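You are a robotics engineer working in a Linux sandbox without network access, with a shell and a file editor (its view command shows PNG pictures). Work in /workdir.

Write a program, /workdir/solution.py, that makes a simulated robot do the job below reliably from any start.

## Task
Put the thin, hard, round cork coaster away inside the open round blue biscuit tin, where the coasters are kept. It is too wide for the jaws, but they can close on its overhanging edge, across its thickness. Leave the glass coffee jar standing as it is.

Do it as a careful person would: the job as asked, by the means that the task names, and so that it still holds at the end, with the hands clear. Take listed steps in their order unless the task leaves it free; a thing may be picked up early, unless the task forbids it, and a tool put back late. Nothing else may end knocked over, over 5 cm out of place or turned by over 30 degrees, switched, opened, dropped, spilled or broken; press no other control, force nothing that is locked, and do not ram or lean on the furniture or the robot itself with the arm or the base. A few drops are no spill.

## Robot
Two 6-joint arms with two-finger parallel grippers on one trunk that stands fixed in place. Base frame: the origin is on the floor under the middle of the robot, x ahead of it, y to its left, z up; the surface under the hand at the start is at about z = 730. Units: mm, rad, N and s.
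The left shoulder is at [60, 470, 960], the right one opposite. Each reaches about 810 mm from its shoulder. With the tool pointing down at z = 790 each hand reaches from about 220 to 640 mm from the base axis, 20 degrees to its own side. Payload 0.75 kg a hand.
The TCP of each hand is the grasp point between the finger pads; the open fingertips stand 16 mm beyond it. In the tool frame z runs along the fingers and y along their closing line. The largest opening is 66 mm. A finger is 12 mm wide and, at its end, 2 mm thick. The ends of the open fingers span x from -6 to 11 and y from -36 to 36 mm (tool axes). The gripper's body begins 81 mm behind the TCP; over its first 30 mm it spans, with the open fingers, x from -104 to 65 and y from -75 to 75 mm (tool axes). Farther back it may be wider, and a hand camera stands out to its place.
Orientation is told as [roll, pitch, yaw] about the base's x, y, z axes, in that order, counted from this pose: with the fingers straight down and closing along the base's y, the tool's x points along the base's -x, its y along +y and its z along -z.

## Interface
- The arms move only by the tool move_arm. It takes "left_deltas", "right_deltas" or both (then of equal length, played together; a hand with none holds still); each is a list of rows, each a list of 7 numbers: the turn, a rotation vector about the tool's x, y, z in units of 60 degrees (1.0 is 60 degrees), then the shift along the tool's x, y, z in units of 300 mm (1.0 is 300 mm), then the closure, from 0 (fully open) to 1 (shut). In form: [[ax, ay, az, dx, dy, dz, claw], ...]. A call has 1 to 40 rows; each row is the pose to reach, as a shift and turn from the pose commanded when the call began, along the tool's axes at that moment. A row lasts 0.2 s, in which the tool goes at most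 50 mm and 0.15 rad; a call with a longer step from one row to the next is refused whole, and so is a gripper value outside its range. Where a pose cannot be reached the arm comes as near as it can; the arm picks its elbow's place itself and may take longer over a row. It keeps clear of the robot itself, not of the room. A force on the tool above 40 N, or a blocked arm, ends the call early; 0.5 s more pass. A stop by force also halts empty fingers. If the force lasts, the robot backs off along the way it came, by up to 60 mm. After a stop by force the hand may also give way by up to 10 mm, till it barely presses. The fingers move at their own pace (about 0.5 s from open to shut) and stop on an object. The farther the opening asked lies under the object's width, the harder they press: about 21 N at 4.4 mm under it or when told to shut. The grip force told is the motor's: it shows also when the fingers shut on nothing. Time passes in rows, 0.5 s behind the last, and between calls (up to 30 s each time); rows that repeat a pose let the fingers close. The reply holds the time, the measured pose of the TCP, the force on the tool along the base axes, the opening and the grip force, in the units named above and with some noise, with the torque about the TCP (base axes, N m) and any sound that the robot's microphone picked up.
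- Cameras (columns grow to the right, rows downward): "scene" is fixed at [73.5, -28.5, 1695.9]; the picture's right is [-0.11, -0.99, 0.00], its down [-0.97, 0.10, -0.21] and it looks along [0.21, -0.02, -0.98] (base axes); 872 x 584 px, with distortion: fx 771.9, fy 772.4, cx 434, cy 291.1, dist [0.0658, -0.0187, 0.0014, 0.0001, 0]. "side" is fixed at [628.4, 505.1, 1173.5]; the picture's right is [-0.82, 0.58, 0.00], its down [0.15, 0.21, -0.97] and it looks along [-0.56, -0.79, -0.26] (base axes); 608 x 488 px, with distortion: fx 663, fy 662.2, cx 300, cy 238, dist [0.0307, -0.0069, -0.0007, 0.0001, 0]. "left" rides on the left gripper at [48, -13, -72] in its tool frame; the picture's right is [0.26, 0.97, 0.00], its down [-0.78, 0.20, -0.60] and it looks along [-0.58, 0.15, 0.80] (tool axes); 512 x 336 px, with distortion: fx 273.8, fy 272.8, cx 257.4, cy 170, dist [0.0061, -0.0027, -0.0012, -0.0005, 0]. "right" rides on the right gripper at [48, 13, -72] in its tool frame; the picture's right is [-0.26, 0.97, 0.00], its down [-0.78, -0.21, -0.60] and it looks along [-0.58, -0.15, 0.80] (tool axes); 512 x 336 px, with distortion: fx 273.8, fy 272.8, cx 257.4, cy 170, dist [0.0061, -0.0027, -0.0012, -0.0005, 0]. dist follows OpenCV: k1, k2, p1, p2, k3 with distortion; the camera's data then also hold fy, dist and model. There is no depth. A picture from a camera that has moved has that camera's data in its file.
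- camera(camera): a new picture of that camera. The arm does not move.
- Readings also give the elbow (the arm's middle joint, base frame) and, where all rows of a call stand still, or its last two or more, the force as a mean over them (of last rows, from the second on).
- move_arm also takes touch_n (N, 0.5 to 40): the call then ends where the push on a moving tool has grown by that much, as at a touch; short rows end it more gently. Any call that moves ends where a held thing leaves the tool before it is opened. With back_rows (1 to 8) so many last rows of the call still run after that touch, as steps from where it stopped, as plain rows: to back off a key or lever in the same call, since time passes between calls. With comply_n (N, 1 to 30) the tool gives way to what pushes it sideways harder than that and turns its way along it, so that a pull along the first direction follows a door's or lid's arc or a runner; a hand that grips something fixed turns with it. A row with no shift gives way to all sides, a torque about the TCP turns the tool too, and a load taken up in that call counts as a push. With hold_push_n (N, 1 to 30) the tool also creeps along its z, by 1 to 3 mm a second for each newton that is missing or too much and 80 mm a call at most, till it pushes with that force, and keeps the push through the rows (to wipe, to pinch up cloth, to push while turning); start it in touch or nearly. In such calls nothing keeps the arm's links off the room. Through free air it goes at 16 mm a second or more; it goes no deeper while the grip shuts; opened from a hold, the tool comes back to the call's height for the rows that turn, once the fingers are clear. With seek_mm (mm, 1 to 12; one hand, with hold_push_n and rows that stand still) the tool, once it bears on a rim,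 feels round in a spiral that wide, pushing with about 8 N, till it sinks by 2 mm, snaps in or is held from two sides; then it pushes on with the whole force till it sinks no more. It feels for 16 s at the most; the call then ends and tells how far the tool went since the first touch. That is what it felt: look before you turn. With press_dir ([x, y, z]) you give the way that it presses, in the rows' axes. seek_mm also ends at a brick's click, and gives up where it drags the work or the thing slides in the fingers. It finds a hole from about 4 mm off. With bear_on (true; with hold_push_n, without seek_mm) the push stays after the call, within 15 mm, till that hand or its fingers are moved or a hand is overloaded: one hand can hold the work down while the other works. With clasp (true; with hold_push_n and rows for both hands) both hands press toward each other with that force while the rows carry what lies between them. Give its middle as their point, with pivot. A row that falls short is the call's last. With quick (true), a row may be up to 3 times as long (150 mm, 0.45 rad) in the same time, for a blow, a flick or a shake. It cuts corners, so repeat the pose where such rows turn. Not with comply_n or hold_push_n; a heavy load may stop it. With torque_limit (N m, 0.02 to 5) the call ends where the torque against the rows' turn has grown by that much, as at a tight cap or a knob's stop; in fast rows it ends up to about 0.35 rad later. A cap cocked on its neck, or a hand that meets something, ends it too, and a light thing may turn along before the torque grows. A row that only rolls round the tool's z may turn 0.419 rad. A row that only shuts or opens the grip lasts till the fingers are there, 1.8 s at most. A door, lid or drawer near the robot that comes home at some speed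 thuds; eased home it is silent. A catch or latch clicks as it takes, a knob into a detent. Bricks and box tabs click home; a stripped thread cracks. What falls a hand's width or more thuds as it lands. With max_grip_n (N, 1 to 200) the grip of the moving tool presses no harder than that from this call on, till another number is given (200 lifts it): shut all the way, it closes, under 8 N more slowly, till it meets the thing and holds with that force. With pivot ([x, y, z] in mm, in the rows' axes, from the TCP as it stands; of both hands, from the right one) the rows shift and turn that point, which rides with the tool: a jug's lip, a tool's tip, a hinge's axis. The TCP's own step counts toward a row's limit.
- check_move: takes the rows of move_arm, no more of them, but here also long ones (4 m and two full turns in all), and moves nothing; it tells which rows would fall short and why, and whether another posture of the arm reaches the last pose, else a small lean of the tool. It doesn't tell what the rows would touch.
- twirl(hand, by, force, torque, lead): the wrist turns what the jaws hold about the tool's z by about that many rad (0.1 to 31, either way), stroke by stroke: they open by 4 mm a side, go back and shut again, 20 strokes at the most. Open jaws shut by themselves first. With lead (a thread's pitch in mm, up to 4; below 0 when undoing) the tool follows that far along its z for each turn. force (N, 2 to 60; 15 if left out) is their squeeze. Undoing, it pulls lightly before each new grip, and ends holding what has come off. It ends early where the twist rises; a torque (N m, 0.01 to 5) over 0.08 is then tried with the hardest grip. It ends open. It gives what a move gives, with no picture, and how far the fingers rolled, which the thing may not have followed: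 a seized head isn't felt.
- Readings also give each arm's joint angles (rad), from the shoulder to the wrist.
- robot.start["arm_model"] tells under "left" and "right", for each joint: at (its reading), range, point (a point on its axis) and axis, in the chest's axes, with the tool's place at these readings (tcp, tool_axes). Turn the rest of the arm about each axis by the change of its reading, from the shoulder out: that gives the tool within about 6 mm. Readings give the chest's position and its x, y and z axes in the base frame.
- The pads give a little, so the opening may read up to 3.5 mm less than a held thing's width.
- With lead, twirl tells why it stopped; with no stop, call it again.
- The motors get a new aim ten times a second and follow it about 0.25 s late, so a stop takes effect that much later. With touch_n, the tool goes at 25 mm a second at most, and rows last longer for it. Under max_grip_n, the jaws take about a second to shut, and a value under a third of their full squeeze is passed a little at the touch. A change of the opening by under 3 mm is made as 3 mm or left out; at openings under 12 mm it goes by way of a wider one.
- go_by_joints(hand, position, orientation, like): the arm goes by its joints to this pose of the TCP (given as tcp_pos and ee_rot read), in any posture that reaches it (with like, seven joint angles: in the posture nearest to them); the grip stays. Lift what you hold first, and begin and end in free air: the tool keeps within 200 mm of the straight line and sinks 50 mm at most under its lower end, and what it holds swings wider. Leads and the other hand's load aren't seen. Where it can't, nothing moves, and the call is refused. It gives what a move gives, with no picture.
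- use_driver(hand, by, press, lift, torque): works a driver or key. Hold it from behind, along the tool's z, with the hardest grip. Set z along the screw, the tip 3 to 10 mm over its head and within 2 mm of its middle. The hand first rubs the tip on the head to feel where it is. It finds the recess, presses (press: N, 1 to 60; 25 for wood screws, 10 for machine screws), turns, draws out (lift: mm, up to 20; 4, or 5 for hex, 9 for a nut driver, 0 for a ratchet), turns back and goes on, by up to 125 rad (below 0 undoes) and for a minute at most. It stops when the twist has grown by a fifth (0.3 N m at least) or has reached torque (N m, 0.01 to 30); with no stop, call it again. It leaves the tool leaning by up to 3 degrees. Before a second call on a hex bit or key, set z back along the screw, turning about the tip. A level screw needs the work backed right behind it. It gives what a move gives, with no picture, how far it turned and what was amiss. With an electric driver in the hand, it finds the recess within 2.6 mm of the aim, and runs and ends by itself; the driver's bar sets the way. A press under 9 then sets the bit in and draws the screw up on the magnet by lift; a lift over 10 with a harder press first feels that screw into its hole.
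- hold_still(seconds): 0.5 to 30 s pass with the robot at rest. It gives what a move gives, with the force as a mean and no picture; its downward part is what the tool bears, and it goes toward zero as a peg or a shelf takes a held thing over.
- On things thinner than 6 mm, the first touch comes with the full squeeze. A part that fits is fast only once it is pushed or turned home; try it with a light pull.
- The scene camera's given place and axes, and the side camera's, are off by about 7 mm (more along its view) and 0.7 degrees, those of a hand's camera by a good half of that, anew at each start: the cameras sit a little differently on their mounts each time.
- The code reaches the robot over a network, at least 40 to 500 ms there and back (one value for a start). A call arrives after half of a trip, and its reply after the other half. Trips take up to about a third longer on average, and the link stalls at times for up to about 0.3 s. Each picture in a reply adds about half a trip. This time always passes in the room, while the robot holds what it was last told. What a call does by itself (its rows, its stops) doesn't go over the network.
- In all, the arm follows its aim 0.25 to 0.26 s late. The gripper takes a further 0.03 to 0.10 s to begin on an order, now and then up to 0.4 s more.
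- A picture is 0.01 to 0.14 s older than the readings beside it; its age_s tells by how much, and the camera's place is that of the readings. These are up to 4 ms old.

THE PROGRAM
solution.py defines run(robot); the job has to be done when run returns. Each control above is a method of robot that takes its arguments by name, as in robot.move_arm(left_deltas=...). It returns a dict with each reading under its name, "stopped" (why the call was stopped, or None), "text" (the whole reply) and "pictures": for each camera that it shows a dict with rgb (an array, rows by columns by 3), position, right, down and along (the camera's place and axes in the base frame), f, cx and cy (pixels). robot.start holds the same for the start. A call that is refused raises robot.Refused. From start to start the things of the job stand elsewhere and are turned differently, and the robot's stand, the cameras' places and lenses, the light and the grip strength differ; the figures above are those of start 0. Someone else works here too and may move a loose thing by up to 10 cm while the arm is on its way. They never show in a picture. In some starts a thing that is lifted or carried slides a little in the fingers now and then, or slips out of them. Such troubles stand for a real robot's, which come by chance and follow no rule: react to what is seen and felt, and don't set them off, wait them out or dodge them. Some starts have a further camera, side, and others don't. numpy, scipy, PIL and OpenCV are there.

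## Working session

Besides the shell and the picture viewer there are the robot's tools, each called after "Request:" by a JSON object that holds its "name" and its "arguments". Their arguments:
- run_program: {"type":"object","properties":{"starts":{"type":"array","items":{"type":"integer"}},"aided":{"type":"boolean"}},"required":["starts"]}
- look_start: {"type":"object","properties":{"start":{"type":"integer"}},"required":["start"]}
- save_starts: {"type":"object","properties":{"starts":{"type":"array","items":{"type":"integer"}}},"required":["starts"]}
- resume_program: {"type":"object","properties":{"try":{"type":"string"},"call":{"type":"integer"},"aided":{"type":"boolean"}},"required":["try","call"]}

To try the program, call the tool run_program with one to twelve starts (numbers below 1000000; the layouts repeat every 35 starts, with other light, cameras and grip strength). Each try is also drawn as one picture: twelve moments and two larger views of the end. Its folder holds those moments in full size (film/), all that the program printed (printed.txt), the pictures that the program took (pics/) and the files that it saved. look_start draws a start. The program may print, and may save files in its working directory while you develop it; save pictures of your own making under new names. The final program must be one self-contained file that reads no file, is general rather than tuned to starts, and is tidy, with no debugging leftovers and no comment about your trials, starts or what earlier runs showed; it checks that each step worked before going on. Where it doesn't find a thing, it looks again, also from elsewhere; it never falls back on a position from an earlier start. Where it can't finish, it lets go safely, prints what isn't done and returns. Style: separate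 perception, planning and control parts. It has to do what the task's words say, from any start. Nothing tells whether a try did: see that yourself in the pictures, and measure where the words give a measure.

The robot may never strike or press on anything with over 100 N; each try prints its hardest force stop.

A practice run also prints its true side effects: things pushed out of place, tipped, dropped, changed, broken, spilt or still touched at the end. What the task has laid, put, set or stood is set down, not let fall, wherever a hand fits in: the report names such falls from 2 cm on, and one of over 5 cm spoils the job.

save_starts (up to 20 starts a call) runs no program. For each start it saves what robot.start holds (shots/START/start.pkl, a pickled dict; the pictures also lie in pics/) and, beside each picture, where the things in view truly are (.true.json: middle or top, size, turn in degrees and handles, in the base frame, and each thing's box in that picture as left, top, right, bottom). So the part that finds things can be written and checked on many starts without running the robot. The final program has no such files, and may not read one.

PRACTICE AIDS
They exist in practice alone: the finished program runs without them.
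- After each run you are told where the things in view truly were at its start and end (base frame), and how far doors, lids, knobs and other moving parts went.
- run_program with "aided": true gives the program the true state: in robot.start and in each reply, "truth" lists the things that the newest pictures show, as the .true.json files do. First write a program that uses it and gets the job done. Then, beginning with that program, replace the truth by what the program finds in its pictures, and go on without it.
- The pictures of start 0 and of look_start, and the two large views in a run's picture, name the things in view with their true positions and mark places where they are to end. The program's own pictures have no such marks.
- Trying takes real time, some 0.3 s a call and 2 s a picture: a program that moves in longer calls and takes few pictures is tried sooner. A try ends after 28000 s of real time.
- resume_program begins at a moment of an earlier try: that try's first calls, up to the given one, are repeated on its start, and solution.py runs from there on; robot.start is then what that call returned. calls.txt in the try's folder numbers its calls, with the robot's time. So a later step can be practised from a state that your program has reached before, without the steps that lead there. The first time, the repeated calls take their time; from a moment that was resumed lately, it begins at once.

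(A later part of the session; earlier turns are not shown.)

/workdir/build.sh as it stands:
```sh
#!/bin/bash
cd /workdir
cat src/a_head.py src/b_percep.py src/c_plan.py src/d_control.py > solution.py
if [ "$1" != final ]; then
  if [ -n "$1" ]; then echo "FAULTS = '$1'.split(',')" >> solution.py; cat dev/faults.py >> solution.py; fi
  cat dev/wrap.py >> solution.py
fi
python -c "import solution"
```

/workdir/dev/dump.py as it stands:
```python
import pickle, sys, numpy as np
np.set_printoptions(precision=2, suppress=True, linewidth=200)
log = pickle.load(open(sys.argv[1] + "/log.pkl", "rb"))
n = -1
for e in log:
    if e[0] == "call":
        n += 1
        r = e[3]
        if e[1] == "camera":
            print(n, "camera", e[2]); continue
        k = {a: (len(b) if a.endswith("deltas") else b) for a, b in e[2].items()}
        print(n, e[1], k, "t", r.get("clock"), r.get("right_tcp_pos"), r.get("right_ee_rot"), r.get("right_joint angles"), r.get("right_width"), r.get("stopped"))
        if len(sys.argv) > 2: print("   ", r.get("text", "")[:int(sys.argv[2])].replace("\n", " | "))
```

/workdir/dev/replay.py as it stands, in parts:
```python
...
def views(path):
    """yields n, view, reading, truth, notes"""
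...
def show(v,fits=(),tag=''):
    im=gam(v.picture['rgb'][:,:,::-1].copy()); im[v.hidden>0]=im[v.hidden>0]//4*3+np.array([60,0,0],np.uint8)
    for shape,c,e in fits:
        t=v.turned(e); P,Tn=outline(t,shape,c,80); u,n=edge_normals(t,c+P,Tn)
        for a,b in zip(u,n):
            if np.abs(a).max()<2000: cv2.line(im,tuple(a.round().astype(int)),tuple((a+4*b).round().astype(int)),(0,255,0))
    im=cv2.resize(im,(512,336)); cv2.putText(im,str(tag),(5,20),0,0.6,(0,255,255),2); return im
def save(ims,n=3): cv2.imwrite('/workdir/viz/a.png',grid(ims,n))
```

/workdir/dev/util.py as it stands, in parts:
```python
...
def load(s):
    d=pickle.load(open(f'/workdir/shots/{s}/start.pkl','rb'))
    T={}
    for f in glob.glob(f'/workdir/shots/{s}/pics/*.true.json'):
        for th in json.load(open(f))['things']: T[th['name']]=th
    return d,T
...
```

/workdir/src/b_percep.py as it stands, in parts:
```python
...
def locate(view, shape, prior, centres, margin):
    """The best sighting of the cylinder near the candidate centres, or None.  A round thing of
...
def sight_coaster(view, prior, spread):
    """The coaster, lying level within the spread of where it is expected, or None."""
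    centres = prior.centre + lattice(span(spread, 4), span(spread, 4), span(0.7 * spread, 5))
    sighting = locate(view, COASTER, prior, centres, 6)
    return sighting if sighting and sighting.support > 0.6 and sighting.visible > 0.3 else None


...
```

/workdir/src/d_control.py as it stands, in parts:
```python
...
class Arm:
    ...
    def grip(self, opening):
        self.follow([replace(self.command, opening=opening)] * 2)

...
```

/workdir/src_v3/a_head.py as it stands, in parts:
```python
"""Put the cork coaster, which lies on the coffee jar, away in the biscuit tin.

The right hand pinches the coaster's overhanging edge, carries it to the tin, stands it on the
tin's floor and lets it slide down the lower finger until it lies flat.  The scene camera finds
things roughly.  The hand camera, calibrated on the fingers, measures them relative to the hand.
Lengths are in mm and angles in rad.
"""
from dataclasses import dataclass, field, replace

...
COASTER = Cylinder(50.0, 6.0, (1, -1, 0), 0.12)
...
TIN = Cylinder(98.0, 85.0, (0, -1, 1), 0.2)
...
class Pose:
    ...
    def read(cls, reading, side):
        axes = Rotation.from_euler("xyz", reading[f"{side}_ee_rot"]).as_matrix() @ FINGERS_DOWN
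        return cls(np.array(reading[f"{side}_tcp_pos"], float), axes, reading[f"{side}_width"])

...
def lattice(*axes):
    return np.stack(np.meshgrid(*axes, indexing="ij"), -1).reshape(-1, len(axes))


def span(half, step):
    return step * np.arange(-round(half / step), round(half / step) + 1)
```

Request:
{"name": "run_program", "arguments": {"starts": [0,7,9,13,14,18,22,28], "aided": true}}

```text
start 0: the program ran to its end; ended at 84 s after 57 calls; force stops 0; side effects: none; picture: runs/027_start0/film.png
truly, at the start (base frame, mm): coaster middle [350.0, 68.0, 899.0], turned -90.0 degrees; biscuit tin middle [291.0, -194.0, 772.0], turned -85.0 degrees; lid middle [350.0, 68.0, 883.0], turned -90.0 degrees; coffee jar middle [350.0, 68.0, 811.0], turned -90.0 degrees; cup middle [564.0, -29.0, 767.0], turned -86.0 degrees; saucer middle [563.0, -12.0, 741.0], turned -90.0 degrees; kettle switch middle [676.0, -308.0, 929.0], turned to -0.0 degrees (shut 0.0, open 14.0); kettle lid middle [690.0, -217.0, 924.0], turned to -0.0 degrees (shut 0.0, open 82.0); silver sachet middle [537.0, 248.0, 733.0]; electric kettle middle [685.0, -252.0, 831.0], turned -99.0 degrees
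truly, at the end (base frame, mm): coaster middle [305.0, -175.0, 737.0], turned -98.0 degrees; biscuit tin middle [291.0, -194.0, 772.0], turned -85.0 degrees; lid middle [350.0, 68.0, 883.0], turned -90.0 degrees; car leaflet middle [559.0, -652.0, 729.0], its own corners [[696.0, -533.0, 729.0], [401.0, -562.0, 729.0], [422.0, -771.0, 729.0], [717.0, -742.0, 730.0]], 100% lying open; silver sachet middle [537.0, 248.0, 733.0]; coffee jar middle [350.0, 68.0, 811.0], turned -90.0 degrees
truly, parts that move: kettle switch turns from 0 (shut) to 14 (open) degrees: -0 at the start, -0 to -0 on the way, -0 at the end; kettle lid turns from 0 (shut) to 82 (open) degrees: -0 at the start, -0 to -0 on the way, -0 at the end
tin guess off by [ 97. -25.]
coaster guess off by [50. 87.]
The coaster is in the tin.

start 7: the program ran to its end; ended at 98 s after 64 calls; force stops 0; side effects: none; picture: runs/027_start7/film.png
truly, at the start (base frame, mm): coaster middle [400.0, 76.0, 899.0], turned -90.0 degrees; biscuit tin middle [449.0, -282.0, 772.0], turned 73.0 degrees; lid middle [400.0, 76.0, 883.0], turned -90.0 degrees; coffee jar middle [400.0, 76.0, 811.0], turned -90.0 degrees; kettle switch middle [726.0, -300.0, 929.0], turned to -0.0 degrees (shut 0.0, open 14.0); cup middle [614.0, -21.0, 767.0], turned -86.0 degrees; kettle lid middle [740.0, -210.0, 924.0], turned to -0.0 degrees (shut 0.0, open 82.0)
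truly, at the end (base frame, mm): coaster middle [465.0, -270.0, 737.0], turned -129.0 degrees; biscuit tin middle [449.0, -282.0, 772.0], turned 73.0 degrees; lid middle [400.0, 76.0, 883.0], turned -90.0 degrees; coffee jar middle [400.0, 76.0, 811.0], turned -90.0 degrees; car leaflet middle [609.0, -702.0, 729.0], its own corners [[746.0, -583.0, 729.0], [451.0, -612.0, 729.0], [472.0, -821.0, 729.0], [767.0, -792.0, 730.0]], 100% lying open
truly, parts that move: kettle switch turns from 0 (shut) to 14 (open) degrees: -0 at the start, -0 to -0 on the way, -0 at the end; kettle lid turns from 0 (shut) to 82 (open) degrees: -0 at the start, -0 to -0 on the way, -0 at the end
tin guess off by [-20.  98.]
coaster guess off by [ 99. -11.]
The coaster is in the tin.

start 9: the program ran to its end; ended at 74 s after 56 calls; force stops 0; side effects: none; picture: runs/027_start9/film.png
truly, at the start (base frame, mm): coaster middle [428.0, 130.0, 899.0], turned -90.0 degrees; biscuit tin middle [508.0, -237.0, 772.0], turned 39.0 degrees; lid middle [428.0, 130.0, 883.0], turned -90.0 degrees; coffee jar middle [428.0, 130.0, 811.0], turned -90.0 degrees; cup middle [642.0, 33.0, 767.0], turned -86.0 degrees; saucer middle [641.0, 50.0, 741.0], turned -90.0 degrees
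truly, at the end (base frame, mm): coaster middle [529.0, -220.0, 737.0], turned -126.0 degrees; biscuit tin middle [508.0, -237.0, 772.0], turned 39.0 degrees; lid middle [428.0, 130.0, 883.0], turned -90.0 degrees; coffee jar middle [428.0, 130.0, 811.0], turned -90.0 degrees
truly, parts that move: kettle switch turns from 0 (shut) to 14 (open) degrees: -0 at the start, -0 to -0 on the way, -0 at the end; kettle lid turns from 0 (shut) to 82 (open) degrees: -0 at the start, -0 to -0 on the way, -0 at the end
tin guess off by [  5. 100.]
coaster guess off by [41. 91.]
The coaster is in the tin.

start 13: the program ran to its end; ended at 102 s after 57 calls; force stops 0; side effects: none; picture: runs/027_start13/film.png
truly, at the start (base frame, mm): coaster middle [350.0, 34.0, 899.0], turned -90.0 degrees; biscuit tin middle [390.0, -255.0, 772.0], turned 85.0 degrees; lid middle [350.0, 34.0, 883.0], turned -90.0 degrees; coffee jar middle [350.0, 34.0, 811.0], turned -90.0 degrees; kettle switch middle [676.0, -342.0, 929.0], turned to -0.0 degrees (shut 0.0, open 14.0); kettle lid middle [690.0, -251.0, 924.0], turned to -0.0 degrees (shut 0.0, open 82.0); cup middle [564.0, -63.0, 767.0], turned -86.0 degrees; silver sachet middle [537.0, 198.0, 733.0]; saucer middle [563.0, -46.0, 741.0], turned -90.0 degrees; electric kettle middle [685.0, -286.0, 831.0], turned -99.0 degrees
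truly, at the end (base frame, mm): coaster middle [413.0, -242.0, 737.0], turned -121.0 degrees; biscuit tin middle [390.0, -255.0, 772.0], turned 85.0 degrees; car leaflet middle [559.0, -702.0, 729.0], its own corners [[696.0, -583.0, 729.0], [401.0, -612.0, 729.0], [422.0, -821.0, 729.0], [717.0, -792.0, 730.0]], 100% lying open; kettle switch middle [676.0, -342.0, 929.0], turned to -0.0 degrees (shut 0.0, open 14.0); lid middle [350.0, 34.0, 883.0], turned -90.0 degrees
truly, parts that move: kettle switch turns from 0 (shut) to 14 (open) degrees: -0 at the start, -0 to -0 on the way, -0 at the end; kettle lid turns from 0 (shut) to 82 (open) degrees: -0 at the start, -0 to -0 on the way, -0 at the end
tin guess off by [-99.  13.]
coaster guess off by [-87. -48.]
The coaster is in the tin.

start 14: the program ran to its end; ended at 93 s after 77 calls; force stops 0; side effects: none; picture: runs/027_start14/film.png
truly, at the start (base frame, mm): coaster middle [264.0, 130.0, 899.0], turned -90.0 degrees; biscuit tin middle [343.0, -184.0, 772.0], turned -139.0 degrees; lid middle [264.0, 130.0, 883.0], turned -90.0 degrees; coffee jar middle [264.0, 130.0, 811.0], turned -90.0 degrees; cup middle [478.0, 33.0, 767.0], turned -86.0 degrees; kettle switch middle [590.0, -246.0, 929.0], turned to -0.0 degrees (shut 0.0, open 14.0); kettle lid middle [604.0, -155.0, 924.0], turned to -0.0 degrees (shut 0.0, open 82.0); saucer middle [477.0, 50.0, 741.0], turned -90.0 degrees; silver sachet middle [537.0, 198.0, 733.0]; electric kettle middle [599.0, -190.0, 831.0], turned -99.0 degrees
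truly, at the end (base frame, mm): coaster middle [359.0, -159.0, 737.0], turned -122.0 degrees; biscuit tin middle [343.0, -184.0, 772.0], turned -139.0 degrees; lid middle [264.0, 130.0, 883.0], turned -90.0 degrees; coffee jar middle [264.0, 130.0, 811.0], turned -90.0 degrees; car leaflet middle [559.0, -702.0, 729.0], its own corners [[696.0, -583.0, 729.0], [401.0, -612.0, 729.0], [422.0, -821.0, 729.0], [717.0, -792.0, 730.0]], 100% lying open; kettle switch middle [590.0, -246.0, 929.0], turned to -0.0 degrees (shut 0.0, open 14.0)
truly, parts that move: kettle switch turns from 0 (shut) to 14 (open) degrees: -0 at the start, -0 to -0 on the way, -0 at the end; kettle lid turns from 0 (shut) to 82 (open) degrees: -0 at the start, -0 to -0 on the way, -0 at the end
tin guess off by [-82. -58.]
coaster guess off by [-91.  41.]
Looking at the table again, as the arm didn't get there: out of reach.
The coaster is in the tin.

start 18: the program ran to its end; ended at 92 s after 56 calls; force stops 0; side effects: none; picture: runs/027_start18/film.png
truly, at the start (base frame, mm): coaster middle [400.0, -36.0, 899.0], turned -90.0 degrees; biscuit tin middle [364.0, -215.0, 772.0], turned 17.0 degrees; lid middle [400.0, -36.0, 883.0], turned -90.0 degrees; coffee jar middle [400.0, -36.0, 811.0], turned -90.0 degrees; kettle switch middle [726.0, -412.0, 929.0], turned to -0.0 degrees (shut 0.0, open 14.0); kettle lid middle [740.0, -322.0, 924.0], turned to -0.0 degrees (shut 0.0, open 82.0); electric kettle middle [735.0, -356.0, 831.0], turned -99.0 degrees
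truly, at the end (base frame, mm): coaster middle [385.0, -195.0, 737.0], turned -103.0 degrees; biscuit tin middle [364.0, -215.0, 772.0], turned 17.0 degrees; kettle switch middle [726.0, -412.0, 929.0], turned to -0.0 degrees (shut 0.0, open 14.0); car leaflet middle [609.0, -702.0, 729.0], its own corners [[746.0, -583.0, 729.0], [451.0, -612.0, 729.0], [472.0, -821.0, 729.0], [767.0, -792.0, 730.0]], 100% lying open
truly, parts that move: kettle switch turns from 0 (shut) to 14 (open) degrees: -0 at the start, -0 to -0 on the way, -0 at the end; kettle lid turns from 0 (shut) to 82 (open) degrees: -0 at the start, -0 to -0 on the way, -0 at the end
tin guess off by [ 99. -14.]
coaster guess off by [-90. -44.]
The coaster is in the tin.

start 22: the program ran to its end; ended at 121 s after 74 calls; force stops 0; side effects: none; picture: runs/027_start22/film.png
truly, at the start (base frame, mm): coaster middle [316.0, 80.0, 899.0], turned -90.0 degrees; biscuit tin middle [377.0, -240.0, 772.0], turned 38.0 degrees; lid middle [316.0, 80.0, 883.0], turned -90.0 degrees; coffee jar middle [316.0, 80.0, 811.0], turned -90.0 degrees; cup middle [530.0, -17.0, 767.0], turned -86.0 degrees; kettle lid middle [656.0, -206.0, 924.0], turned to -0.0 degrees (shut 0.0, open 82.0); kettle switch middle [642.0, -296.0, 929.0], turned to -0.0 degrees (shut 0.0, open 14.0); saucer middle [529.0, 0.0, 741.0], turned -90.0 degrees; silver sachet middle [537.0, 148.0, 733.0]
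truly, at the end (base frame, mm): coaster middle [396.0, -228.0, 737.0], turned -116.0 degrees; biscuit tin middle [377.0, -240.0, 772.0], turned 38.0 degrees; lid middle [316.0, 80.0, 883.0], turned -90.0 degrees; kettle switch middle [642.0, -296.0, 929.0], turned to -0.0 degrees (shut 0.0, open 14.0); coffee jar middle [316.0, 80.0, 811.0], turned -90.0 degrees; car leaflet middle [559.0, -752.0, 729.0], its own corners [[696.0, -633.0, 729.0], [401.0, -662.0, 729.0], [421.0, -871.0, 729.0], [717.0, -842.0, 730.0]], 100% lying open
truly, parts that move: kettle lid turns from 0 (shut) to 82 (open) degrees: -0 at the start, -0 to -0 on the way, -0 at the end; kettle switch turns from 0 (shut) to 14 (open) degrees: -0 at the start, -0 to -0 on the way, -0 at the end
tin guess off by [-60. -80.]
coaster guess off by [ 31. -95.]
Looking at the table again, as the hand camera doesn't see the coaster.
The coaster is in the tin.

start 28: the program ran to its end; ended at 94 s after 62 calls; force stops 0; side effects: none; picture: runs/027_start28/film.png
truly, at the start (base frame, mm): coaster middle [243.0, 130.0, 899.0], turned -90.0 degrees; biscuit tin middle [333.0, -147.0, 772.0], turned -92.0 degrees; lid middle [243.0, 130.0, 883.0], turned -90.0 degrees; coffee jar middle [243.0, 130.0, 811.0], turned -90.0 degrees; kettle switch middle [569.0, -246.0, 929.0], turned to -0.0 degrees (shut 0.0, open 14.0); kettle lid middle [583.0, -155.0, 924.0], turned to -0.0 degrees (shut 0.0, open 82.0); cup middle [457.0, 33.0, 767.0], turned -86.0 degrees; saucer middle [456.0, 50.0, 741.0], turned -90.0 degrees; electric kettle middle [578.0, -190.0, 831.0], turned -99.0 degrees; silver sachet middle [537.0, 198.0, 733.0]
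truly, at the end (base frame, mm): coaster middle [348.0, -124.0, 737.0], turned -120.0 degrees; biscuit tin middle [333.0, -147.0, 772.0], turned -93.0 degrees; lid middle [243.0, 130.0, 883.0], turned -90.0 degrees; coffee jar middle [243.0, 130.0, 811.0], turned -90.0 degrees; kettle switch middle [569.0, -246.0, 929.0], turned to -0.0 degrees (shut 0.0, open 14.0); car leaflet middle [559.0, -702.0, 729.0], its own corners [[696.0, -583.0, 729.0], [401.0, -612.0, 729.0], [422.0, -821.0, 729.0], [717.0, -792.0, 730.0]], 100% lying open
truly, parts that move: kettle switch turns from 0 (shut) to 14 (open) degrees: -0 at the start, -0 to -0 on the way, -0 at the end; kettle lid turns from 0 (shut) to 82 (open) degrees: -0 at the start, -0 to -0 on the way, -0 at the end
tin guess off by [-89.  46.]
coaster guess off by [  6. 100.]
Looking for the tin again, as the tin isn't where it was.
The coaster is in the tin.
```

```bash
cd /workdir && SKIP=lid,early,inside,miss,coaster python dev/rep.py runs/027_start28 runs/027_start14 | cut -c1-200; python dev/dump.py runs/027_start14 | sed -n 5,30p | sed -E 's/\{[^}]*\}//' | cut -c1-250;  python - <<'EOF'
import sys; sys.path.insert(0,'dev')
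import cv2
from replay import *
ims=[]
V=views('runs/027_start28')
for k in V:
    ns=[n for n in V[k]['notes'] if n[0]=='tin']
    if ns:
        v=ns[0][1]
        ims.append(show(V[k]['view'],[(TIN,v['centre'],v['hand_error'])] if v else [],tag=k))
save(ims)
EOF
```

```text
== runs/027_start28
  4 t  8.1 tcp[ 331. -562. 1054.] w66.1 survey   [21. 98. -6.]  [-74.  41.   0.]
 41 t 58.4 tcp[ 213.  -68. 1008.] w4.9 tin      dX[-2.6  4.8  4.4] E[ 6.6  4.8 -0.5] s0.77 v0.24 tin[ 333. -147.]
 43 t 61.9 tcp[ 338. -136.  975.] w4.9 tin      dX[-17.8  43.2   1.4] E[10.7  7.6  3.6] s0.97 v0.39 tin[ 333. -147.]
 46 t 64.7 tcp[295. -96. 996.] w4.9 tin      dX[-1.   9.  -3.4] E[1.3 3.  2.8] s0.98 v0.51 tin[ 333. -147.]
 48 t 67.3 tcp[ 340. -129.  973.] w4.9 tin      dX[ 0.1 10.5 -2.6] E[1.4 2.5 3.2] s0.98 v0.40 tin[ 333. -147.]
 50 t 69.8 tcp[ 353. -121.  924.] w4.9 tin      dX[-0.5  9.8 -2.7] E[1.5 2.3 3.2] s0.94 v0.21 tin[ 333. -147.]
 52 t 72.3 tcp[ 361. -109.  851.] w4.9 tin      dX[ 0.7  8.1 -2.8] E[1.  2.  2.9] s0.94 v0.11 tin[ 333. -147.]
  STOP 53 stopped in row 10 (right hand): the force on the tool changed by as much as was asked; the commanded pose now lies on the row's line, as far along as the tool got
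 59 t 89.1 tcp[298. -90. 999.] w65.8 tin      dX[ 4.1 10.8 -3.4] E[1.2 1.6 3.3] s0.96 v0.82 tin[ 333. -147.]
== runs/027_start14
  4 t  7.4 tcp[ 331. -558. 1055.] w66.0 survey   [-84.  45.   9.]  [-71. -58.   0.]
 25 t 30.4 tcp[ 331. -560. 1049.] w66.0 survey   [7. 4. 9.]  [10.  0.  0.]
 62 t 70.5 tcp[ 322. -135. 1006.] w5.0 tin      dX[-7.4 -6.9  0.2] E[-3.  -3.8  1.2] s1.00 v0.39 tin[ 343. -184.]
 64 t 72.5 tcp[ 348. -186.  964.] w5.0 tin      dX[-0.7 -1.2 -0.5] E[-2.4 -4.   3.9] s0.97 v0.41 tin[ 343. -184.]
 66 t 74.2 tcp[ 367. -171.  922.] w5.0 tin      dX[-0.1 -0.4 -0.3] E[-2.1 -4.1  3.9] s0.84 v0.23 tin[ 343. -184.]
 68 t 76.2 tcp[ 374. -163.  853.] w5.0 tin      dX[ 1.1 -0.5 -0.1] E[-1.8 -4.2  3.7] s0.80 v0.12 tin[ 343. -184.]
 74 t 88.6 tcp[ 320. -131.  996.] w66.0 tin      dX[-1.7 -1.3 -0.6] E[-1.5 -4.8  4. ] s0.97 v0.77 tin[ 343. -184.]
4 camera 
5 go_by_joints  t 9.9 [385.5, -481.5, 1049.3] [0.195, 0.002, -1.604] [-0.037, -0.236, 0.0, 1.874, 0.003, 1.309, 1.566] 66.0 None
6 go_by_joints  t 11.0 [414.4, -378.5, 1045.0] [0.422, 0.002, -1.32] [0.251, -0.241, 0.0, 1.939, 0.003, 1.019, 1.569] 66.0 None
7 go_by_joints  t 12.2 [408.6, -260.6, 1040.1] [0.649, 0.002, -1.034] [0.541, -0.218, 0.0, 2.012, -0.002, 0.698, 1.576] 66.0 None
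8 go_by_joints  t 13.3 [361.7, -139.5, 1032.6] [0.866, 0.002, -0.74] [0.829, -0.15, 0.0, 2.073, 0.007, 0.354, 1.566] 66.0 None
9 go_by_joints  t 14.5 [271.9, -29.2, 1025.8] [1.08, 0.002, -0.45] [1.122, -0.037, 0.0, 2.1, 0.166, -0.003, 1.407] 66.0 None
10 go_by_joints  t 15.7 [144.9, 50.3, 1012.3] [1.285, 0.003, -0.162] [1.41, 0.126, 0.0, 2.094, -0.002, -0.365, 1.574] 66.0 None
11 move_arm  t 16.7 [142.8, 55.1, 990.3] [1.299, 0.004, -0.154] [1.412, 0.188, 0.0, 2.108, -0.016, -0.454, 1.585] 66.0 None
12 camera 
13 camera 
14 move_arm  t 19.7 [181.2, 133.8, 1012.7] [1.178, 0.087, -0.197] [1.358, 0.36, 0.0, 1.663, -0.675, -0.079, 2.32] 47.9 None
15 camera 
16 camera 
17 move_arm  t 21.4 [175.0, 152.3, 1017.1] [1.18, 0.08, -0.187] [1.375, 0.405, 0.0, 1.574, -1.126, -0.042, 2.768] 47.9 None
18 move_arm  t 22.6 [174.5, 152.6, 1017.1] [1.174, 0.072, -0.181] [1.377, 0.405, 0.0, 1.571, -1.326, -0.042, 2.957] 66.0 None
19 move_arm  t 24.3 [166.0, 99.0, 1005.4] [1.145, 0.066, -0.18] [1.37, 0.262, 0.0, 1.819, -0.504, -0.098, 2.124] 66.0 None
20 go_by_joints  t 25.8 [317.9, -20.9, 1009.5] [0.909, 0.0, -0.518] [1.047, 0.089, 0.0, 1.899, 0.021, 0.244, 1.546] 66.0 None
21 go_by_joints  t 26.9 [410.2, -170.6, 1020.4] [0.674, 0.003, -0.862] [0.705, -0.037, 0.0, 1.895, 0.01, 0.609, 1.562] 66.0 None
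22 go_by_joints  t 28.1 [433.4, -327.1, 1026.9] [0.431, 0.002, -1.204] [0.365, -0.124, 0.0, 1.885, 0.003, 0.949, 1.567] 66.0 None
23 go_by_joints  t 29.3 [402.3, -461.0, 1038.5] [0.197, 0.0, -1.545] [0.026, -0.18, 0.0, 1.855, 0.0, 1.269, 1.571] 66.0 None
24 go_by_joints  t 30.4 [331.4, -559.7, 1048.6] [-0.031, 0.0, -1.889] [-0.319, -0.22, 0.0, 1.848, 0.0, 1.545, 1.569] 66.0 None
25 camera 
26 go_by_joints  t 32.4 [391.9, -473.1, 1044.0] [0.227, 0.003, -1.58] [-0.012, -0.236, 0.0, 1.895, 0.003, 1.253, 1.567] 66.0 None
27 go_by_joints  t 33.6 [419.2, -356.2, 1036.9] [0.497, 0.003, -1.266] [0.305, -0.241, 0.0, 1.99, 0.003, 0.895, 1.569] 66.0 None
28 go_by_joints  t 34.8 [401.9, -223.7, 1035.4] [0.775, 0.003, -0.946] [0.623, -0.213, 0.0, 2.08, 0.007, 0.501, 1.564] 66.0 None
29 go_by_joints  t 36.1 [335.1, -91.6, 1027.2] [1.038, 0.002, -0.628] [0.941, -0.103, 0.0, 2.143, 0.059, 0.063, 1.511] 66.0 None
```

View /workdir/viz/a.png

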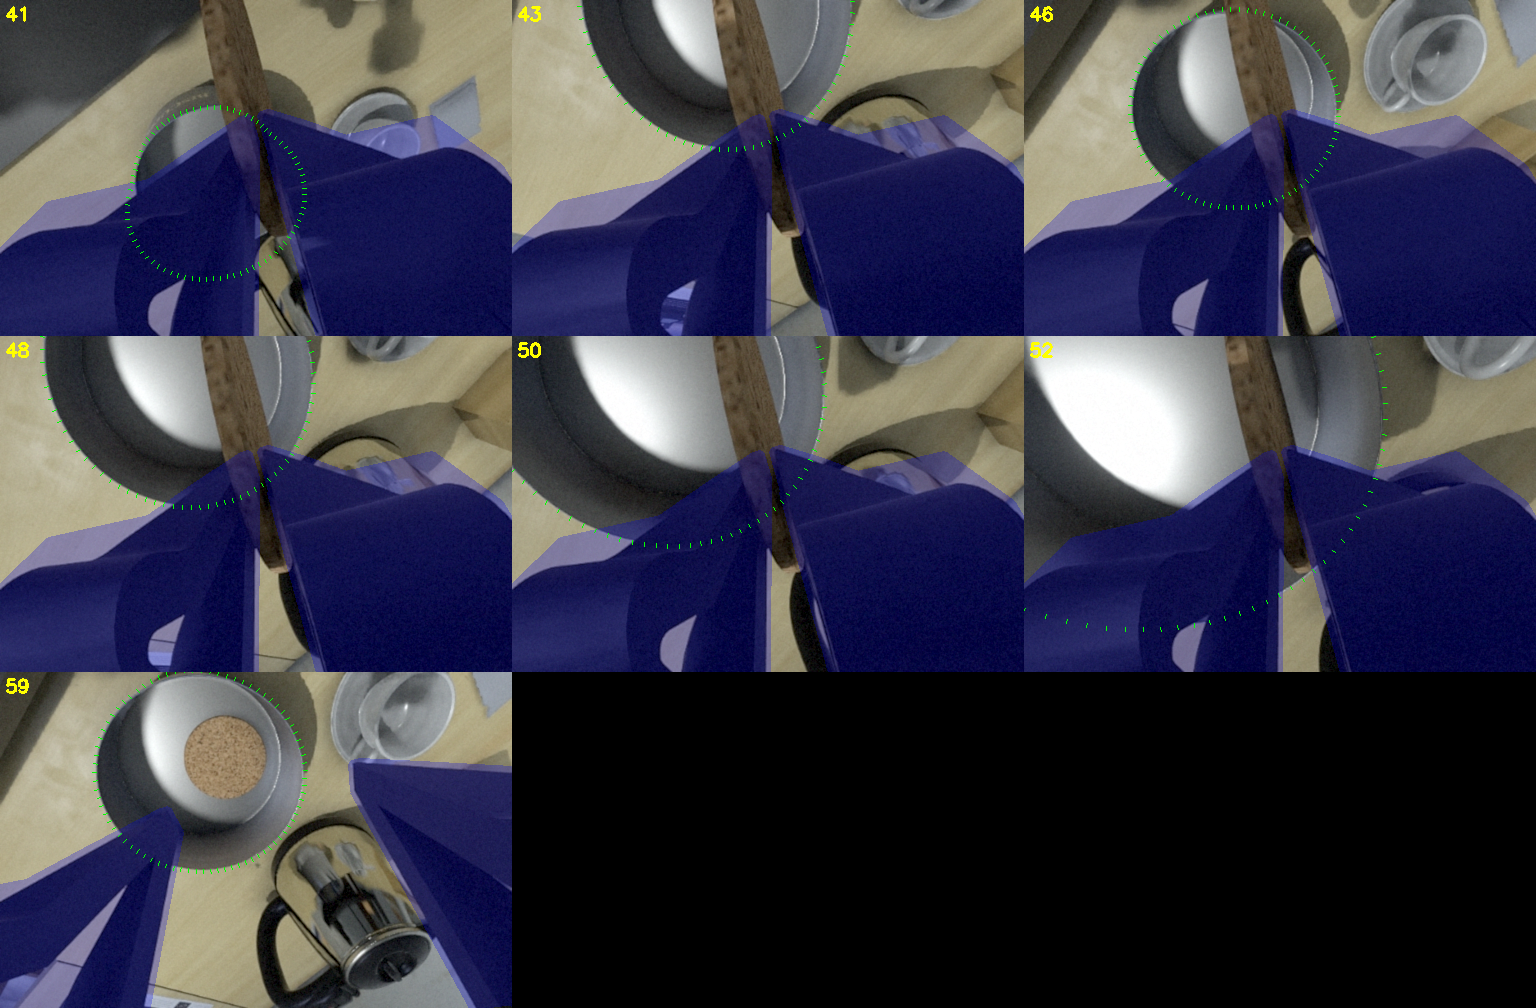

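```bash
cd /workdir && SKIP=lid,early,inside,miss,tin python dev/rep.py runs/027_start{0,7,9,13,14,18,22,28} | grep -v STOP | awk '/==/{n=0} {if(n++<6) print}' | cut -c1-160; python - <<'EOF'
import sys; sys.path.insert(0,'dev')
import cv2
from replay import *
ims=[]
for r in ('027_start14','027_start22','027_start7','027_start28'):
    V=views('runs/'+r); c=0
    for k in V:
        ns=[n for n in V[k]['notes'] if n[0]=='coaster']
        if ns and c<3:
            v=ns[0][1]; c+=1
            ims.append(show(V[k]['view'],[(COASTER,v['centre'],v['hand_error'])] if v else [],tag=f"{r} {k}"))
save(ims)
EOF
```

```text
== runs/027_start0
  4 t  8.0 tcp[ 332. -560. 1056.] w65.9 survey   [43. 72. -1.]  [ 82. -42.   0.]
 12 t 18.0 tcp[320.  38. 978.] w65.9 coaster  dX[ 20.7 -10.4  -0.7] E[-2.8 -8.7  2.1] s1.00 v0.72
 14 t 21.5 tcp[294. -41. 921.] w48.0 coaster  dX[24.1 -8.5 -0.8] E[-2.5 -7.8  4.8] s0.97 v1.00
 16 t 23.7 tcp[311. -19. 930.] w48.0 coaster  dX[22.1 -8.5 -0.4] E[-2.7 -8.1  5.4] s0.98 v1.00
 18 t 26.1 tcp[346.  -8. 911.] w48.0 coaster  dX[23.4 -9.5 -0.3] E[-2.8 -7.9  4.7] s1.00 v0.81
== runs/027_start7
  4 t  8.3 tcp[ 332. -560. 1054.] w65.9 survey   [91. -8.  1.]  [-30.  97.   0.]
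 12 t 18.9 tcp[400. -20. 981.] w65.9 coaster  dX[10.5 -4.  -2.4] E[ 2.1  0.3 -3. ] s0.98 v0.56
 14 t 22.6 tcp[334. -24. 935.] w47.9 coaster  dX[10.2 -7.4 -1.8] E[ 1.5  0.6 -1.9] s0.97 v1.00
 16 t 24.8 tcp[341.  -7. 911.] w47.9 coaster  dX[ 8.8 -6.1 -1.8] E[ 1.8  1.  -1.2] s0.98 v1.00
 18 t 27.2 tcp[371.  10. 912.] w47.9 coaster  dX[ 7.4 -4.9 -1.9] E[ 1.9  1.1 -0.5] s0.99 v0.84
== runs/027_start9
  4 t  7.6 tcp[ 331. -561. 1054.] w66.0 survey   [ 54. 105.  -1.]  [ 15. 111.   0.]
 12 t 15.9 tcp[403. 134. 977.] w66.0 coaster  None
 13 t 15.9 tcp[403. 134. 977.] w66.0 coaster  dX[-4.4  7.3 -2.7] E[ 1.2 -0.4  2. ] s0.96 v0.53
 15 t 19.6 tcp[348.  39. 914.] w48.0 coaster  dX[-8.2 11.  -1.7] E[ 0.9 -0.7 -0. ] s0.98 v0.83
 17 t 21.2 tcp[356.  64. 933.] w48.0 coaster  dX[-7.7 10.1 -1.4] E[ 1.1 -0.7 -0.4] s0.96 v1.00
== runs/027_start13
  4 t  8.2 tcp[ 333. -560. 1057.] w66.1 survey   [-76. -43.   5.]  [-86.  15.   0.]
 12 t 20.3 tcp[ 209. -117.  985.] w66.1 coaster  dX[  0.6 -19.5  15.1] E[3.7 0.1 1.4] s0.85 v1.00
 14 t 24.6 tcp[274. -88. 949.] w47.9 coaster  dX[ 7.5 -5.5  2.5] E[ 1.2 -0.6  4.4] s0.94 v1.00
 16 t 27.8 tcp[296. -46. 921.] w47.9 coaster  dX[13.7 -9.9  1.6] E[ 0.9 -0.4  1.7] s0.99 v1.00
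 18 t 30.8 tcp[334. -38. 916.] w47.9 coaster  dX[12.9 -9.2  1.3] E[ 0.7 -0.3  2. ] s0.97 v0.79
== runs/027_start14
  4 t  7.4 tcp[ 331. -558. 1055.] w66.0 survey   [-84.  45.   9.]  [-71. -58.   0.]
 13 t 16.7 tcp[143.  55. 990.] w66.0 coaster  dX[-37.3 122.8  82.4] E[10.8 -7.   0.6] s0.91 v1.00
 15 t 19.7 tcp[ 181.  134. 1013.] w47.9 coaster  None
 16 t 19.7 tcp[ 181.  134. 1013.] w47.9 coaster  dX[-96.5 176.2 120.3] E[15.4 -4.6 24.4] s0.85 v1.00
 25 t 30.4 tcp[ 331. -560. 1049.] w66.0 survey   [7. 4. 9.]  [10.  0.  0.]
== runs/027_start18
  4 t  8.4 tcp[ 332. -561. 1056.] w66.0 survey   [-88. -51.  -4.]  [ 97. -23.   0.]
 12 t 20.0 tcp[ 233. -185.  978.] w66.0 coaster  dX[-27.8  28.1   7. ] E[-2.  -1.3  1.2] s0.93 v0.94
 14 t 24.3 tcp[ 289. -105.  939.] w48.0 coaster  dX[-28.9  26.6   5.2] E[-2.6 -1.9  1.5] s0.94 v1.00
 16 t 26.9 tcp[305. -80. 923.] w48.0 coaster  dX[-26.4  23.5   5.2] E[-2.7 -2.1 -0. ] s0.99 v1.00
 18 t 29.5 tcp[336. -72. 920.] w48.0 coaster  dX[-24.6  20.7   4.1] E[-2.7 -2.  -1.5] s1.00 v0.80
== runs/027_start22
  4 t  8.5 tcp[ 333. -560. 1054.] w65.9 survey   [  22. -103.   -1.]  [-71. -94.   0.]
 12 t 20.1 tcp[ 260. -124.  982.] w65.9 coaster  None
 13 t 20.1 tcp[ 260. -124.  982.] w65.9 coaster  None
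 21 t 35.2 tcp[ 329. -558. 1056.] w65.9 survey   [-10.  -9.  -2.]  [-11. -14.   0.]
 29 t 45.7 tcp[241. -38. 978.] w65.9 coaster  dX[-7.7  9.8 -8.8] E[ 1.8 -3.8 -0.6] s0.95 v0.97
== runs/027_start28
  4 t  8.1 tcp[ 331. -562. 1054.] w66.1 survey   [21. 98. -6.]  [-74.  41.   0.]
 12 t 18.5 tcp[214. 110. 972.] w66.1 coaster  dX[-15.3   8.5  -0.6] E[-0.9 -1.7  1.7] s0.91 v0.78
 14 t 22.3 tcp[181.  23. 920.] w48.1 coaster  dX[-17.3   9.6   0.9] E[-1.3 -2.4 -0.9] s0.97 v0.89
 16 t 24.4 tcp[185.  49. 933.] w48.1 coaster  dX[-18.6   8.1   1.2] E[-1.2 -2.3 -0.7] s0.97 v1.00
 18 t 26.8 tcp[208.  69. 912.] w48.1 coaster  dX[-18.4   7.7   0.7] E[-1.2 -2.5 -0.9] s0.98 v0.83
```

View /workdir/viz/a.png

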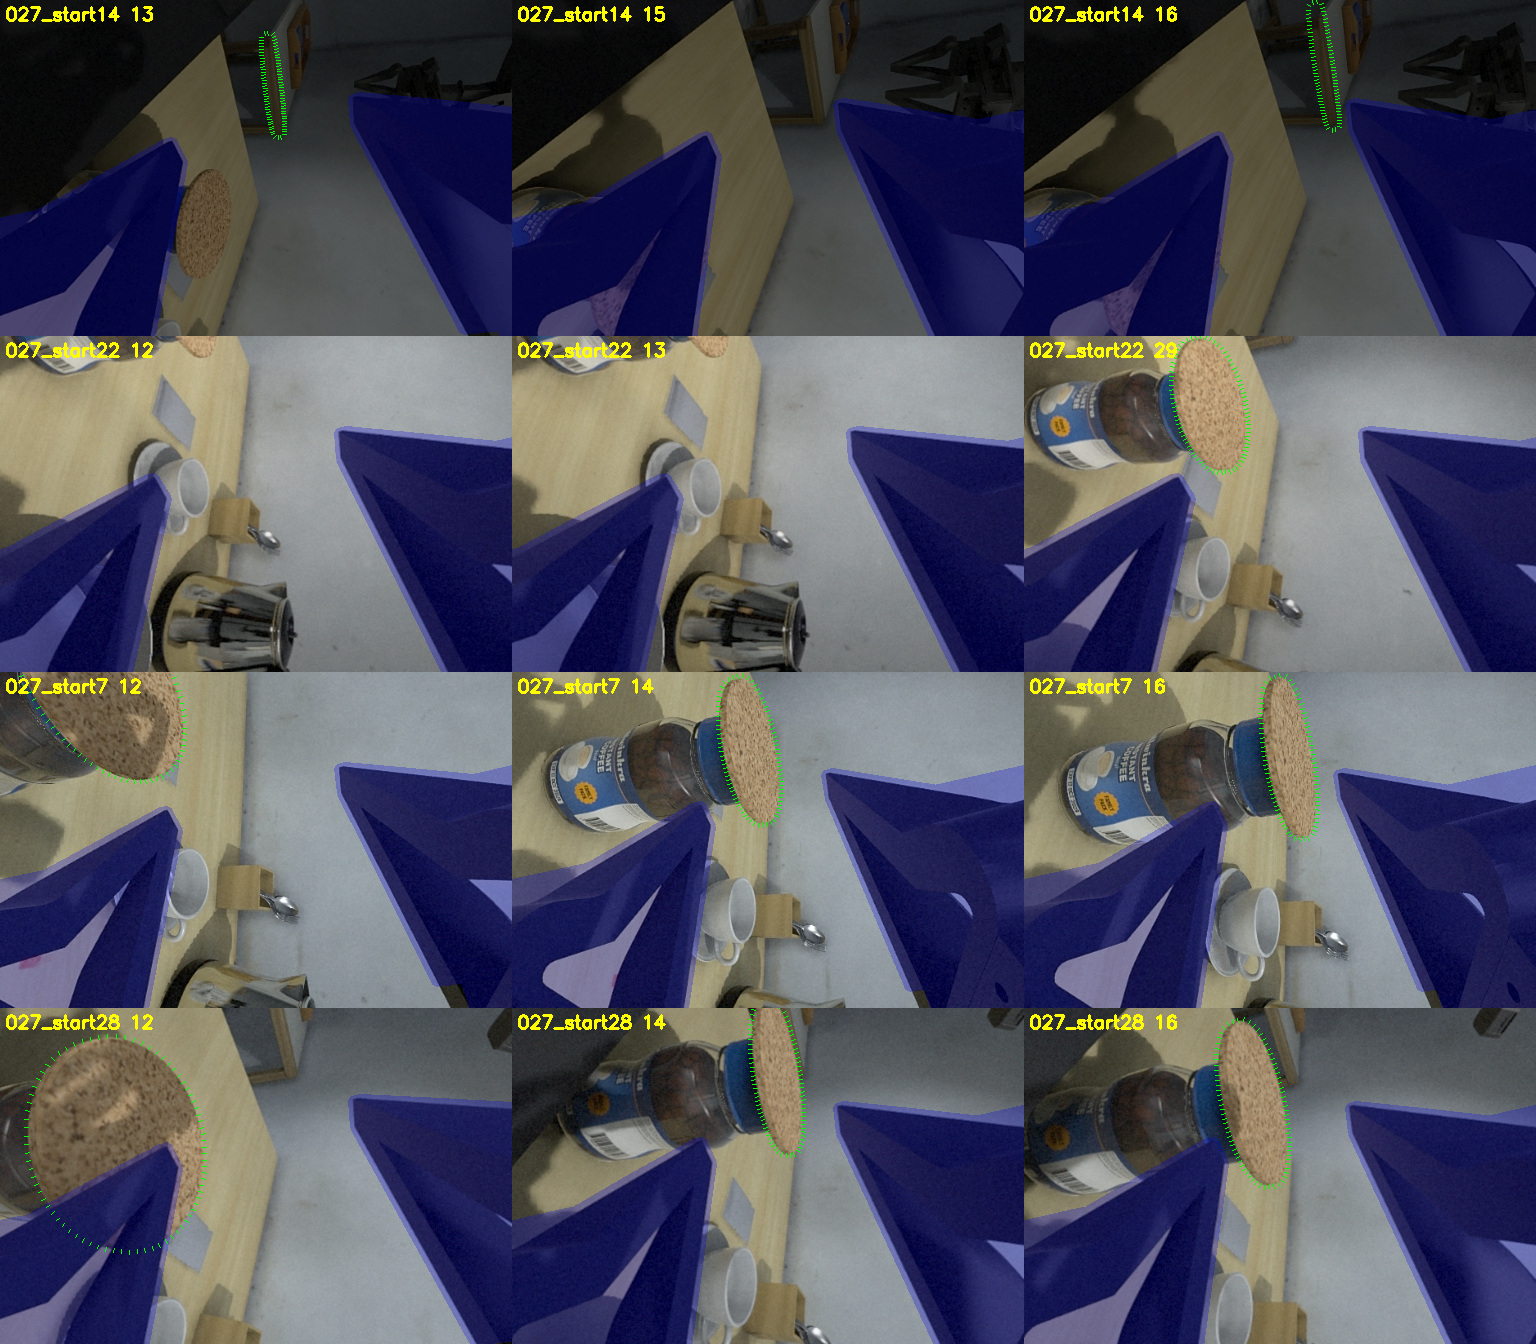

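```bash
cd /workdir && python - <<'EOF'
def rep(a,b):
    global s
    assert s.count(a)==1,(s.count(a),a)
    s=s.replace(a,b)
p='src/b_percep.py'; s=open(p).read()
rep('''    """The coaster, lying level within the spread of where it is expected, or None."""
    centres = prior.centre + lattice(span(spread, 4), span(spread, 4), span(0.7 * spread, 5))
    sighting = locate(view, COASTER, prior, centres, 6)
    return sighting if sighting and sighting.support > 0.6 and sighting.visible > 0.3 else None
''','''    """The coaster, lying level at about the expected height and within the spread of its place, or None."""
    centres = prior.centre + lattice(span(spread, 4), span(spread, 4), span(min(0.7 * spread, 35), 5))
    sighting = locate(view, COASTER, prior, centres, 6)
    plausible = sighting and abs(sighting.centre[2] - prior.centre[2]) < 45
    return sighting if plausible and sighting.support > 0.6 and sighting.visible > 0.3 else None
''')
open(p,'w').write(s)

p='src/a_head.py'; s=open(p).read()
a=s.index('"""'); b=s.index('"""',a+3)+3
s='''"""Put the cork coaster, which lies on the coffee jar, away in the biscuit tin.

The right hand pinches the coaster's overhanging edge, lays the coaster a little off the middle of
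the lid and takes it again with a deeper grip.  It carries it to the tin, feels for the floor with
the coaster's lower edge and lets it slide down the lower finger until it lies flat.  The scene
camera finds things roughly.  The hand camera, calibrated on the fingers, measures them relative
to the hand and checks the result.  Lengths are in mm and angles in rad.
"""'''+s[b:]
open(p,'w').write(s)
EOF
cat > dev/zdiff.py <<'EOF'
import sys,pickle,numpy as np
out=[]
for p in sys.argv[1:]:
    try: L=pickle.load(open(p+'/log.pkl','rb'))
    except Exception: continue
    g=None
    for e in L:
        if e[0]=='note' and e[1]=='survey' and e[2][0] is not None: g=e[2][0]
        if e[0]=='note' and e[1]=='coaster' and isinstance(e[2],dict) and g is not None:
            out.append((round(float(e[2]['centre'][2]-g[2]),1),p[5:])); break
out.sort(); print(len(out),out[:5],out[-5:])
EOF
python dev/zdiff.py runs/01[3-9]_* runs/02*; ./build.sh tinoff,coasteroff
```

```text
60 [(-12.7, '019_start111'), (-11.7, '023_start111'), (-8.1, '017_start22'), (-8.1, '024_start23'), (-7.1, '027_start22')] [(13.3, '017_start20'), (14.7, '016_start17'), (17.2, '018_start30'), (18.0, '026_start6'), (72.9, '027_start14')]
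```

Request:
{"name": "run_program", "arguments": {"starts": [14,34,10,20], "aided": true}}

```text
start 14: the program ran to its end; ended at 74 s after 58 calls; force stops 0; side effects: none; picture: runs/028_start14/film.png
truly, at the start (base frame, mm): coaster middle [264.0, 130.0, 899.0], turned -90.0 degrees; biscuit tin middle [343.0, -184.0, 772.0], turned -139.0 degrees; lid middle [264.0, 130.0, 883.0], turned -90.0 degrees; coffee jar middle [264.0, 130.0, 811.0], turned -90.0 degrees; cup middle [478.0, 33.0, 767.0], turned -86.0 degrees; kettle switch middle [590.0, -246.0, 929.0], turned to -0.0 degrees (shut 0.0, open 14.0); kettle lid middle [604.0, -155.0, 924.0], turned to -0.0 degrees (shut 0.0, open 82.0); saucer middle [477.0, 50.0, 741.0], turned -90.0 degrees; silver sachet middle [537.0, 198.0, 733.0]; electric kettle middle [599.0, -190.0, 831.0], turned -99.0 degrees
truly, at the end (base frame, mm): coaster middle [351.0, -165.0, 737.0], turned -121.0 degrees; biscuit tin middle [343.0, -184.0, 772.0], turned -139.0 degrees; lid middle [264.0, 130.0, 883.0], turned -90.0 degrees; coffee jar middle [264.0, 130.0, 811.0], turned -90.0 degrees; car leaflet middle [559.0, -702.0, 729.0], its own corners [[696.0, -583.0, 729.0], [401.0, -612.0, 729.0], [422.0, -821.0, 729.0], [717.0, -792.0, 730.0]], 100% lying open; kettle switch middle [590.0, -246.0, 929.0], turned to -0.0 degrees (shut 0.0, open 14.0)
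truly, parts that move: kettle switch turns from 0 (shut) to 14 (open) degrees: -0 at the start, -0 to -0 on the way, -0 at the end; kettle lid turns from 0 (shut) to 82 (open) degrees: -0 at the start, -0 to -0 on the way, -0 at the end
tin guess off by [  -8. -100.]
coaster guess off by [-99. -15.]
The coaster is in the tin.

start 34: the program ran to its end; ended at 126 s after 78 calls; force stops 0; side effects: coffee jar was pushed out of place; picture: runs/028_start34/film.png
truly, at the start (base frame, mm): coaster middle [201.0, 134.0, 910.0], turned -93.0 degrees; biscuit tin middle [301.0, -197.0, 772.0], turned 166.0 degrees; lid middle [205.0, 129.0, 894.0], turned -90.0 degrees; kettle switch middle [526.0, -246.0, 929.0], turned to -0.0 degrees (shut 0.0, open 14.0); kettle lid middle [540.0, -155.0, 924.0], turned to -0.0 degrees (shut 0.0, open 82.0); coffee jar middle [208.0, 130.0, 822.0], turned -90.0 degrees; cup middle [414.0, 33.0, 767.0], turned -86.0 degrees; saucer middle [413.0, 50.0, 741.0], turned -90.0 degrees; electric kettle middle [535.0, -190.0, 831.0], turned -99.0 degrees; silver sachet middle [537.0, 198.0, 733.0]; matt spoon middle [648.0, 48.0, 805.0], turned -35.0 degrees; matt spoon middle [651.0, 55.0, 802.0], turned -41.0 degrees; wooden cutlery holder middle [639.0, 60.0, 776.0], turned -91.0 degrees; matt fork middle [656.0, 46.0, 806.0], turned -51.0 degrees
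truly, at the end (base frame, mm): coaster middle [322.0, -175.0, 737.0], turned -120.0 degrees; biscuit tin middle [301.0, -197.0, 772.0], turned 166.0 degrees; lid middle [223.0, 130.0, 883.0], turned -90.0 degrees; kettle switch middle [526.0, -246.0, 929.0], turned to -0.0 degrees (shut 0.0, open 14.0); coffee jar middle [223.0, 130.0, 811.0], turned -90.0 degrees; car leaflet middle [559.0, -702.0, 729.0], its own corners [[696.0, -583.0, 729.0], [401.0, -612.0, 729.0], [422.0, -821.0, 729.0], [717.0, -792.0, 730.0]], 100% lying open
truly, parts that move: kettle switch turns from 0 (shut) to 14 (open) degrees: -0 at the start, -0 to -0 on the way, -0 at the end; kettle lid turns from 0 (shut) to 82 (open) degrees: -0 at the start, -0 to -0 on the way, -0 at the end
tin guess off by [-55.  84.]
coaster guess off by [-86.  51.]
Looking for the tin again, as the tin isn't where it was.
Looking for the tin again, as the tin isn't where it was.
The coaster is in the tin.

start 10: the program ran to its end; ended at 89 s after 58 calls; force stops 0; side effects: none; picture: runs/028_start10/film.png
truly, at the start (base frame, mm): coaster middle [350.0, 171.0, 899.0], turned -90.0 degrees; biscuit tin middle [284.0, -197.0, 772.0], turned 73.0 degrees; lid middle [350.0, 171.0, 883.0], turned -90.0 degrees; coffee jar middle [350.0, 171.0, 811.0], turned -90.0 degrees; cup middle [564.0, 74.0, 767.0], turned -86.0 degrees; saucer middle [563.0, 91.0, 741.0], turned -90.0 degrees; silver sachet middle [537.0, 298.0, 733.0]; kettle switch middle [676.0, -205.0, 929.0], turned to -0.0 degrees (shut 0.0, open 14.0); kettle lid middle [690.0, -114.0, 924.0], turned to -0.0 degrees (shut 0.0, open 82.0)
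truly, at the end (base frame, mm): coaster middle [302.0, -181.0, 737.0], turned -103.0 degrees; biscuit tin middle [284.0, -197.0, 772.0], turned 73.0 degrees; lid middle [350.0, 171.0, 883.0], turned -90.0 degrees; coffee jar middle [350.0, 171.0, 811.0], turned -90.0 degrees; car leaflet middle [559.0, -602.0, 729.0], its own corners [[696.0, -483.0, 729.0], [401.0, -512.0, 729.0], [422.0, -721.0, 729.0], [717.0, -692.0, 730.0]], 100% lying open; silver sachet middle [537.0, 298.0, 733.0]; orange sachet middle [460.0, -850.0, 732.0]
truly, parts that move: kettle switch turns from 0 (shut) to 14 (open) degrees: -0 at the start, -0 to -0 on the way, -0 at the end; kettle lid turns from 0 (shut) to 82 (open) degrees: -0 at the start, -0 to -0 on the way, -0 at the end
tin guess off by [-47. -88.]
coaster guess off by [-95.  30.]
The coaster is in the tin.

start 20: the program ran to its end; ended at 126 s after 74 calls; force stops 0; side effects: none; picture: runs/028_start20/film.png
truly, at the start (base frame, mm): coaster middle [350.0, 22.0, 899.0], turned -90.0 degrees; biscuit tin middle [337.0, -237.0, 772.0], turned 143.0 degrees; lid middle [350.0, 22.0, 883.0], turned -90.0 degrees; coffee jar middle [350.0, 22.0, 811.0], turned -90.0 degrees; cup middle [564.0, -75.0, 767.0], turned -86.0 degrees; saucer middle [563.0, -58.0, 741.0], turned -90.0 degrees; kettle switch middle [676.0, -354.0, 929.0], turned to -0.0 degrees (shut 0.0, open 14.0); kettle lid middle [690.0, -264.0, 924.0], turned to -0.0 degrees (shut 0.0, open 82.0); silver sachet middle [537.0, 248.0, 733.0]
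truly, at the end (base frame, mm): coaster middle [357.0, -223.0, 737.0], turned -112.0 degrees; biscuit tin middle [337.0, -237.0, 772.0], turned 143.0 degrees; car leaflet middle [559.0, -652.0, 729.0], its own corners [[696.0, -533.0, 729.0], [401.0, -562.0, 729.0], [422.0, -771.0, 729.0], [717.0, -742.0, 730.0]], 100% lying open; kettle switch middle [676.0, -354.0, 929.0], turned to -0.0 degrees (shut 0.0, open 14.0); silver sachet middle [537.0, 248.0, 733.0]; lid middle [350.0, 22.0, 883.0], turned -90.0 degrees
truly, parts that move: kettle switch turns from 0 (shut) to 14 (open) degrees: -0 at the start, -0 to -0 on the way, -0 at the end; kettle lid turns from 0 (shut) to 82 (open) degrees: -0 at the start, -0 to -0 on the way, -0 at the end
tin guess off by [-60.  80.]
coaster guess off by [ 76. -65.]
Looking at the table again, as the hand camera doesn't see the coaster.
The coaster is in the tin.
```

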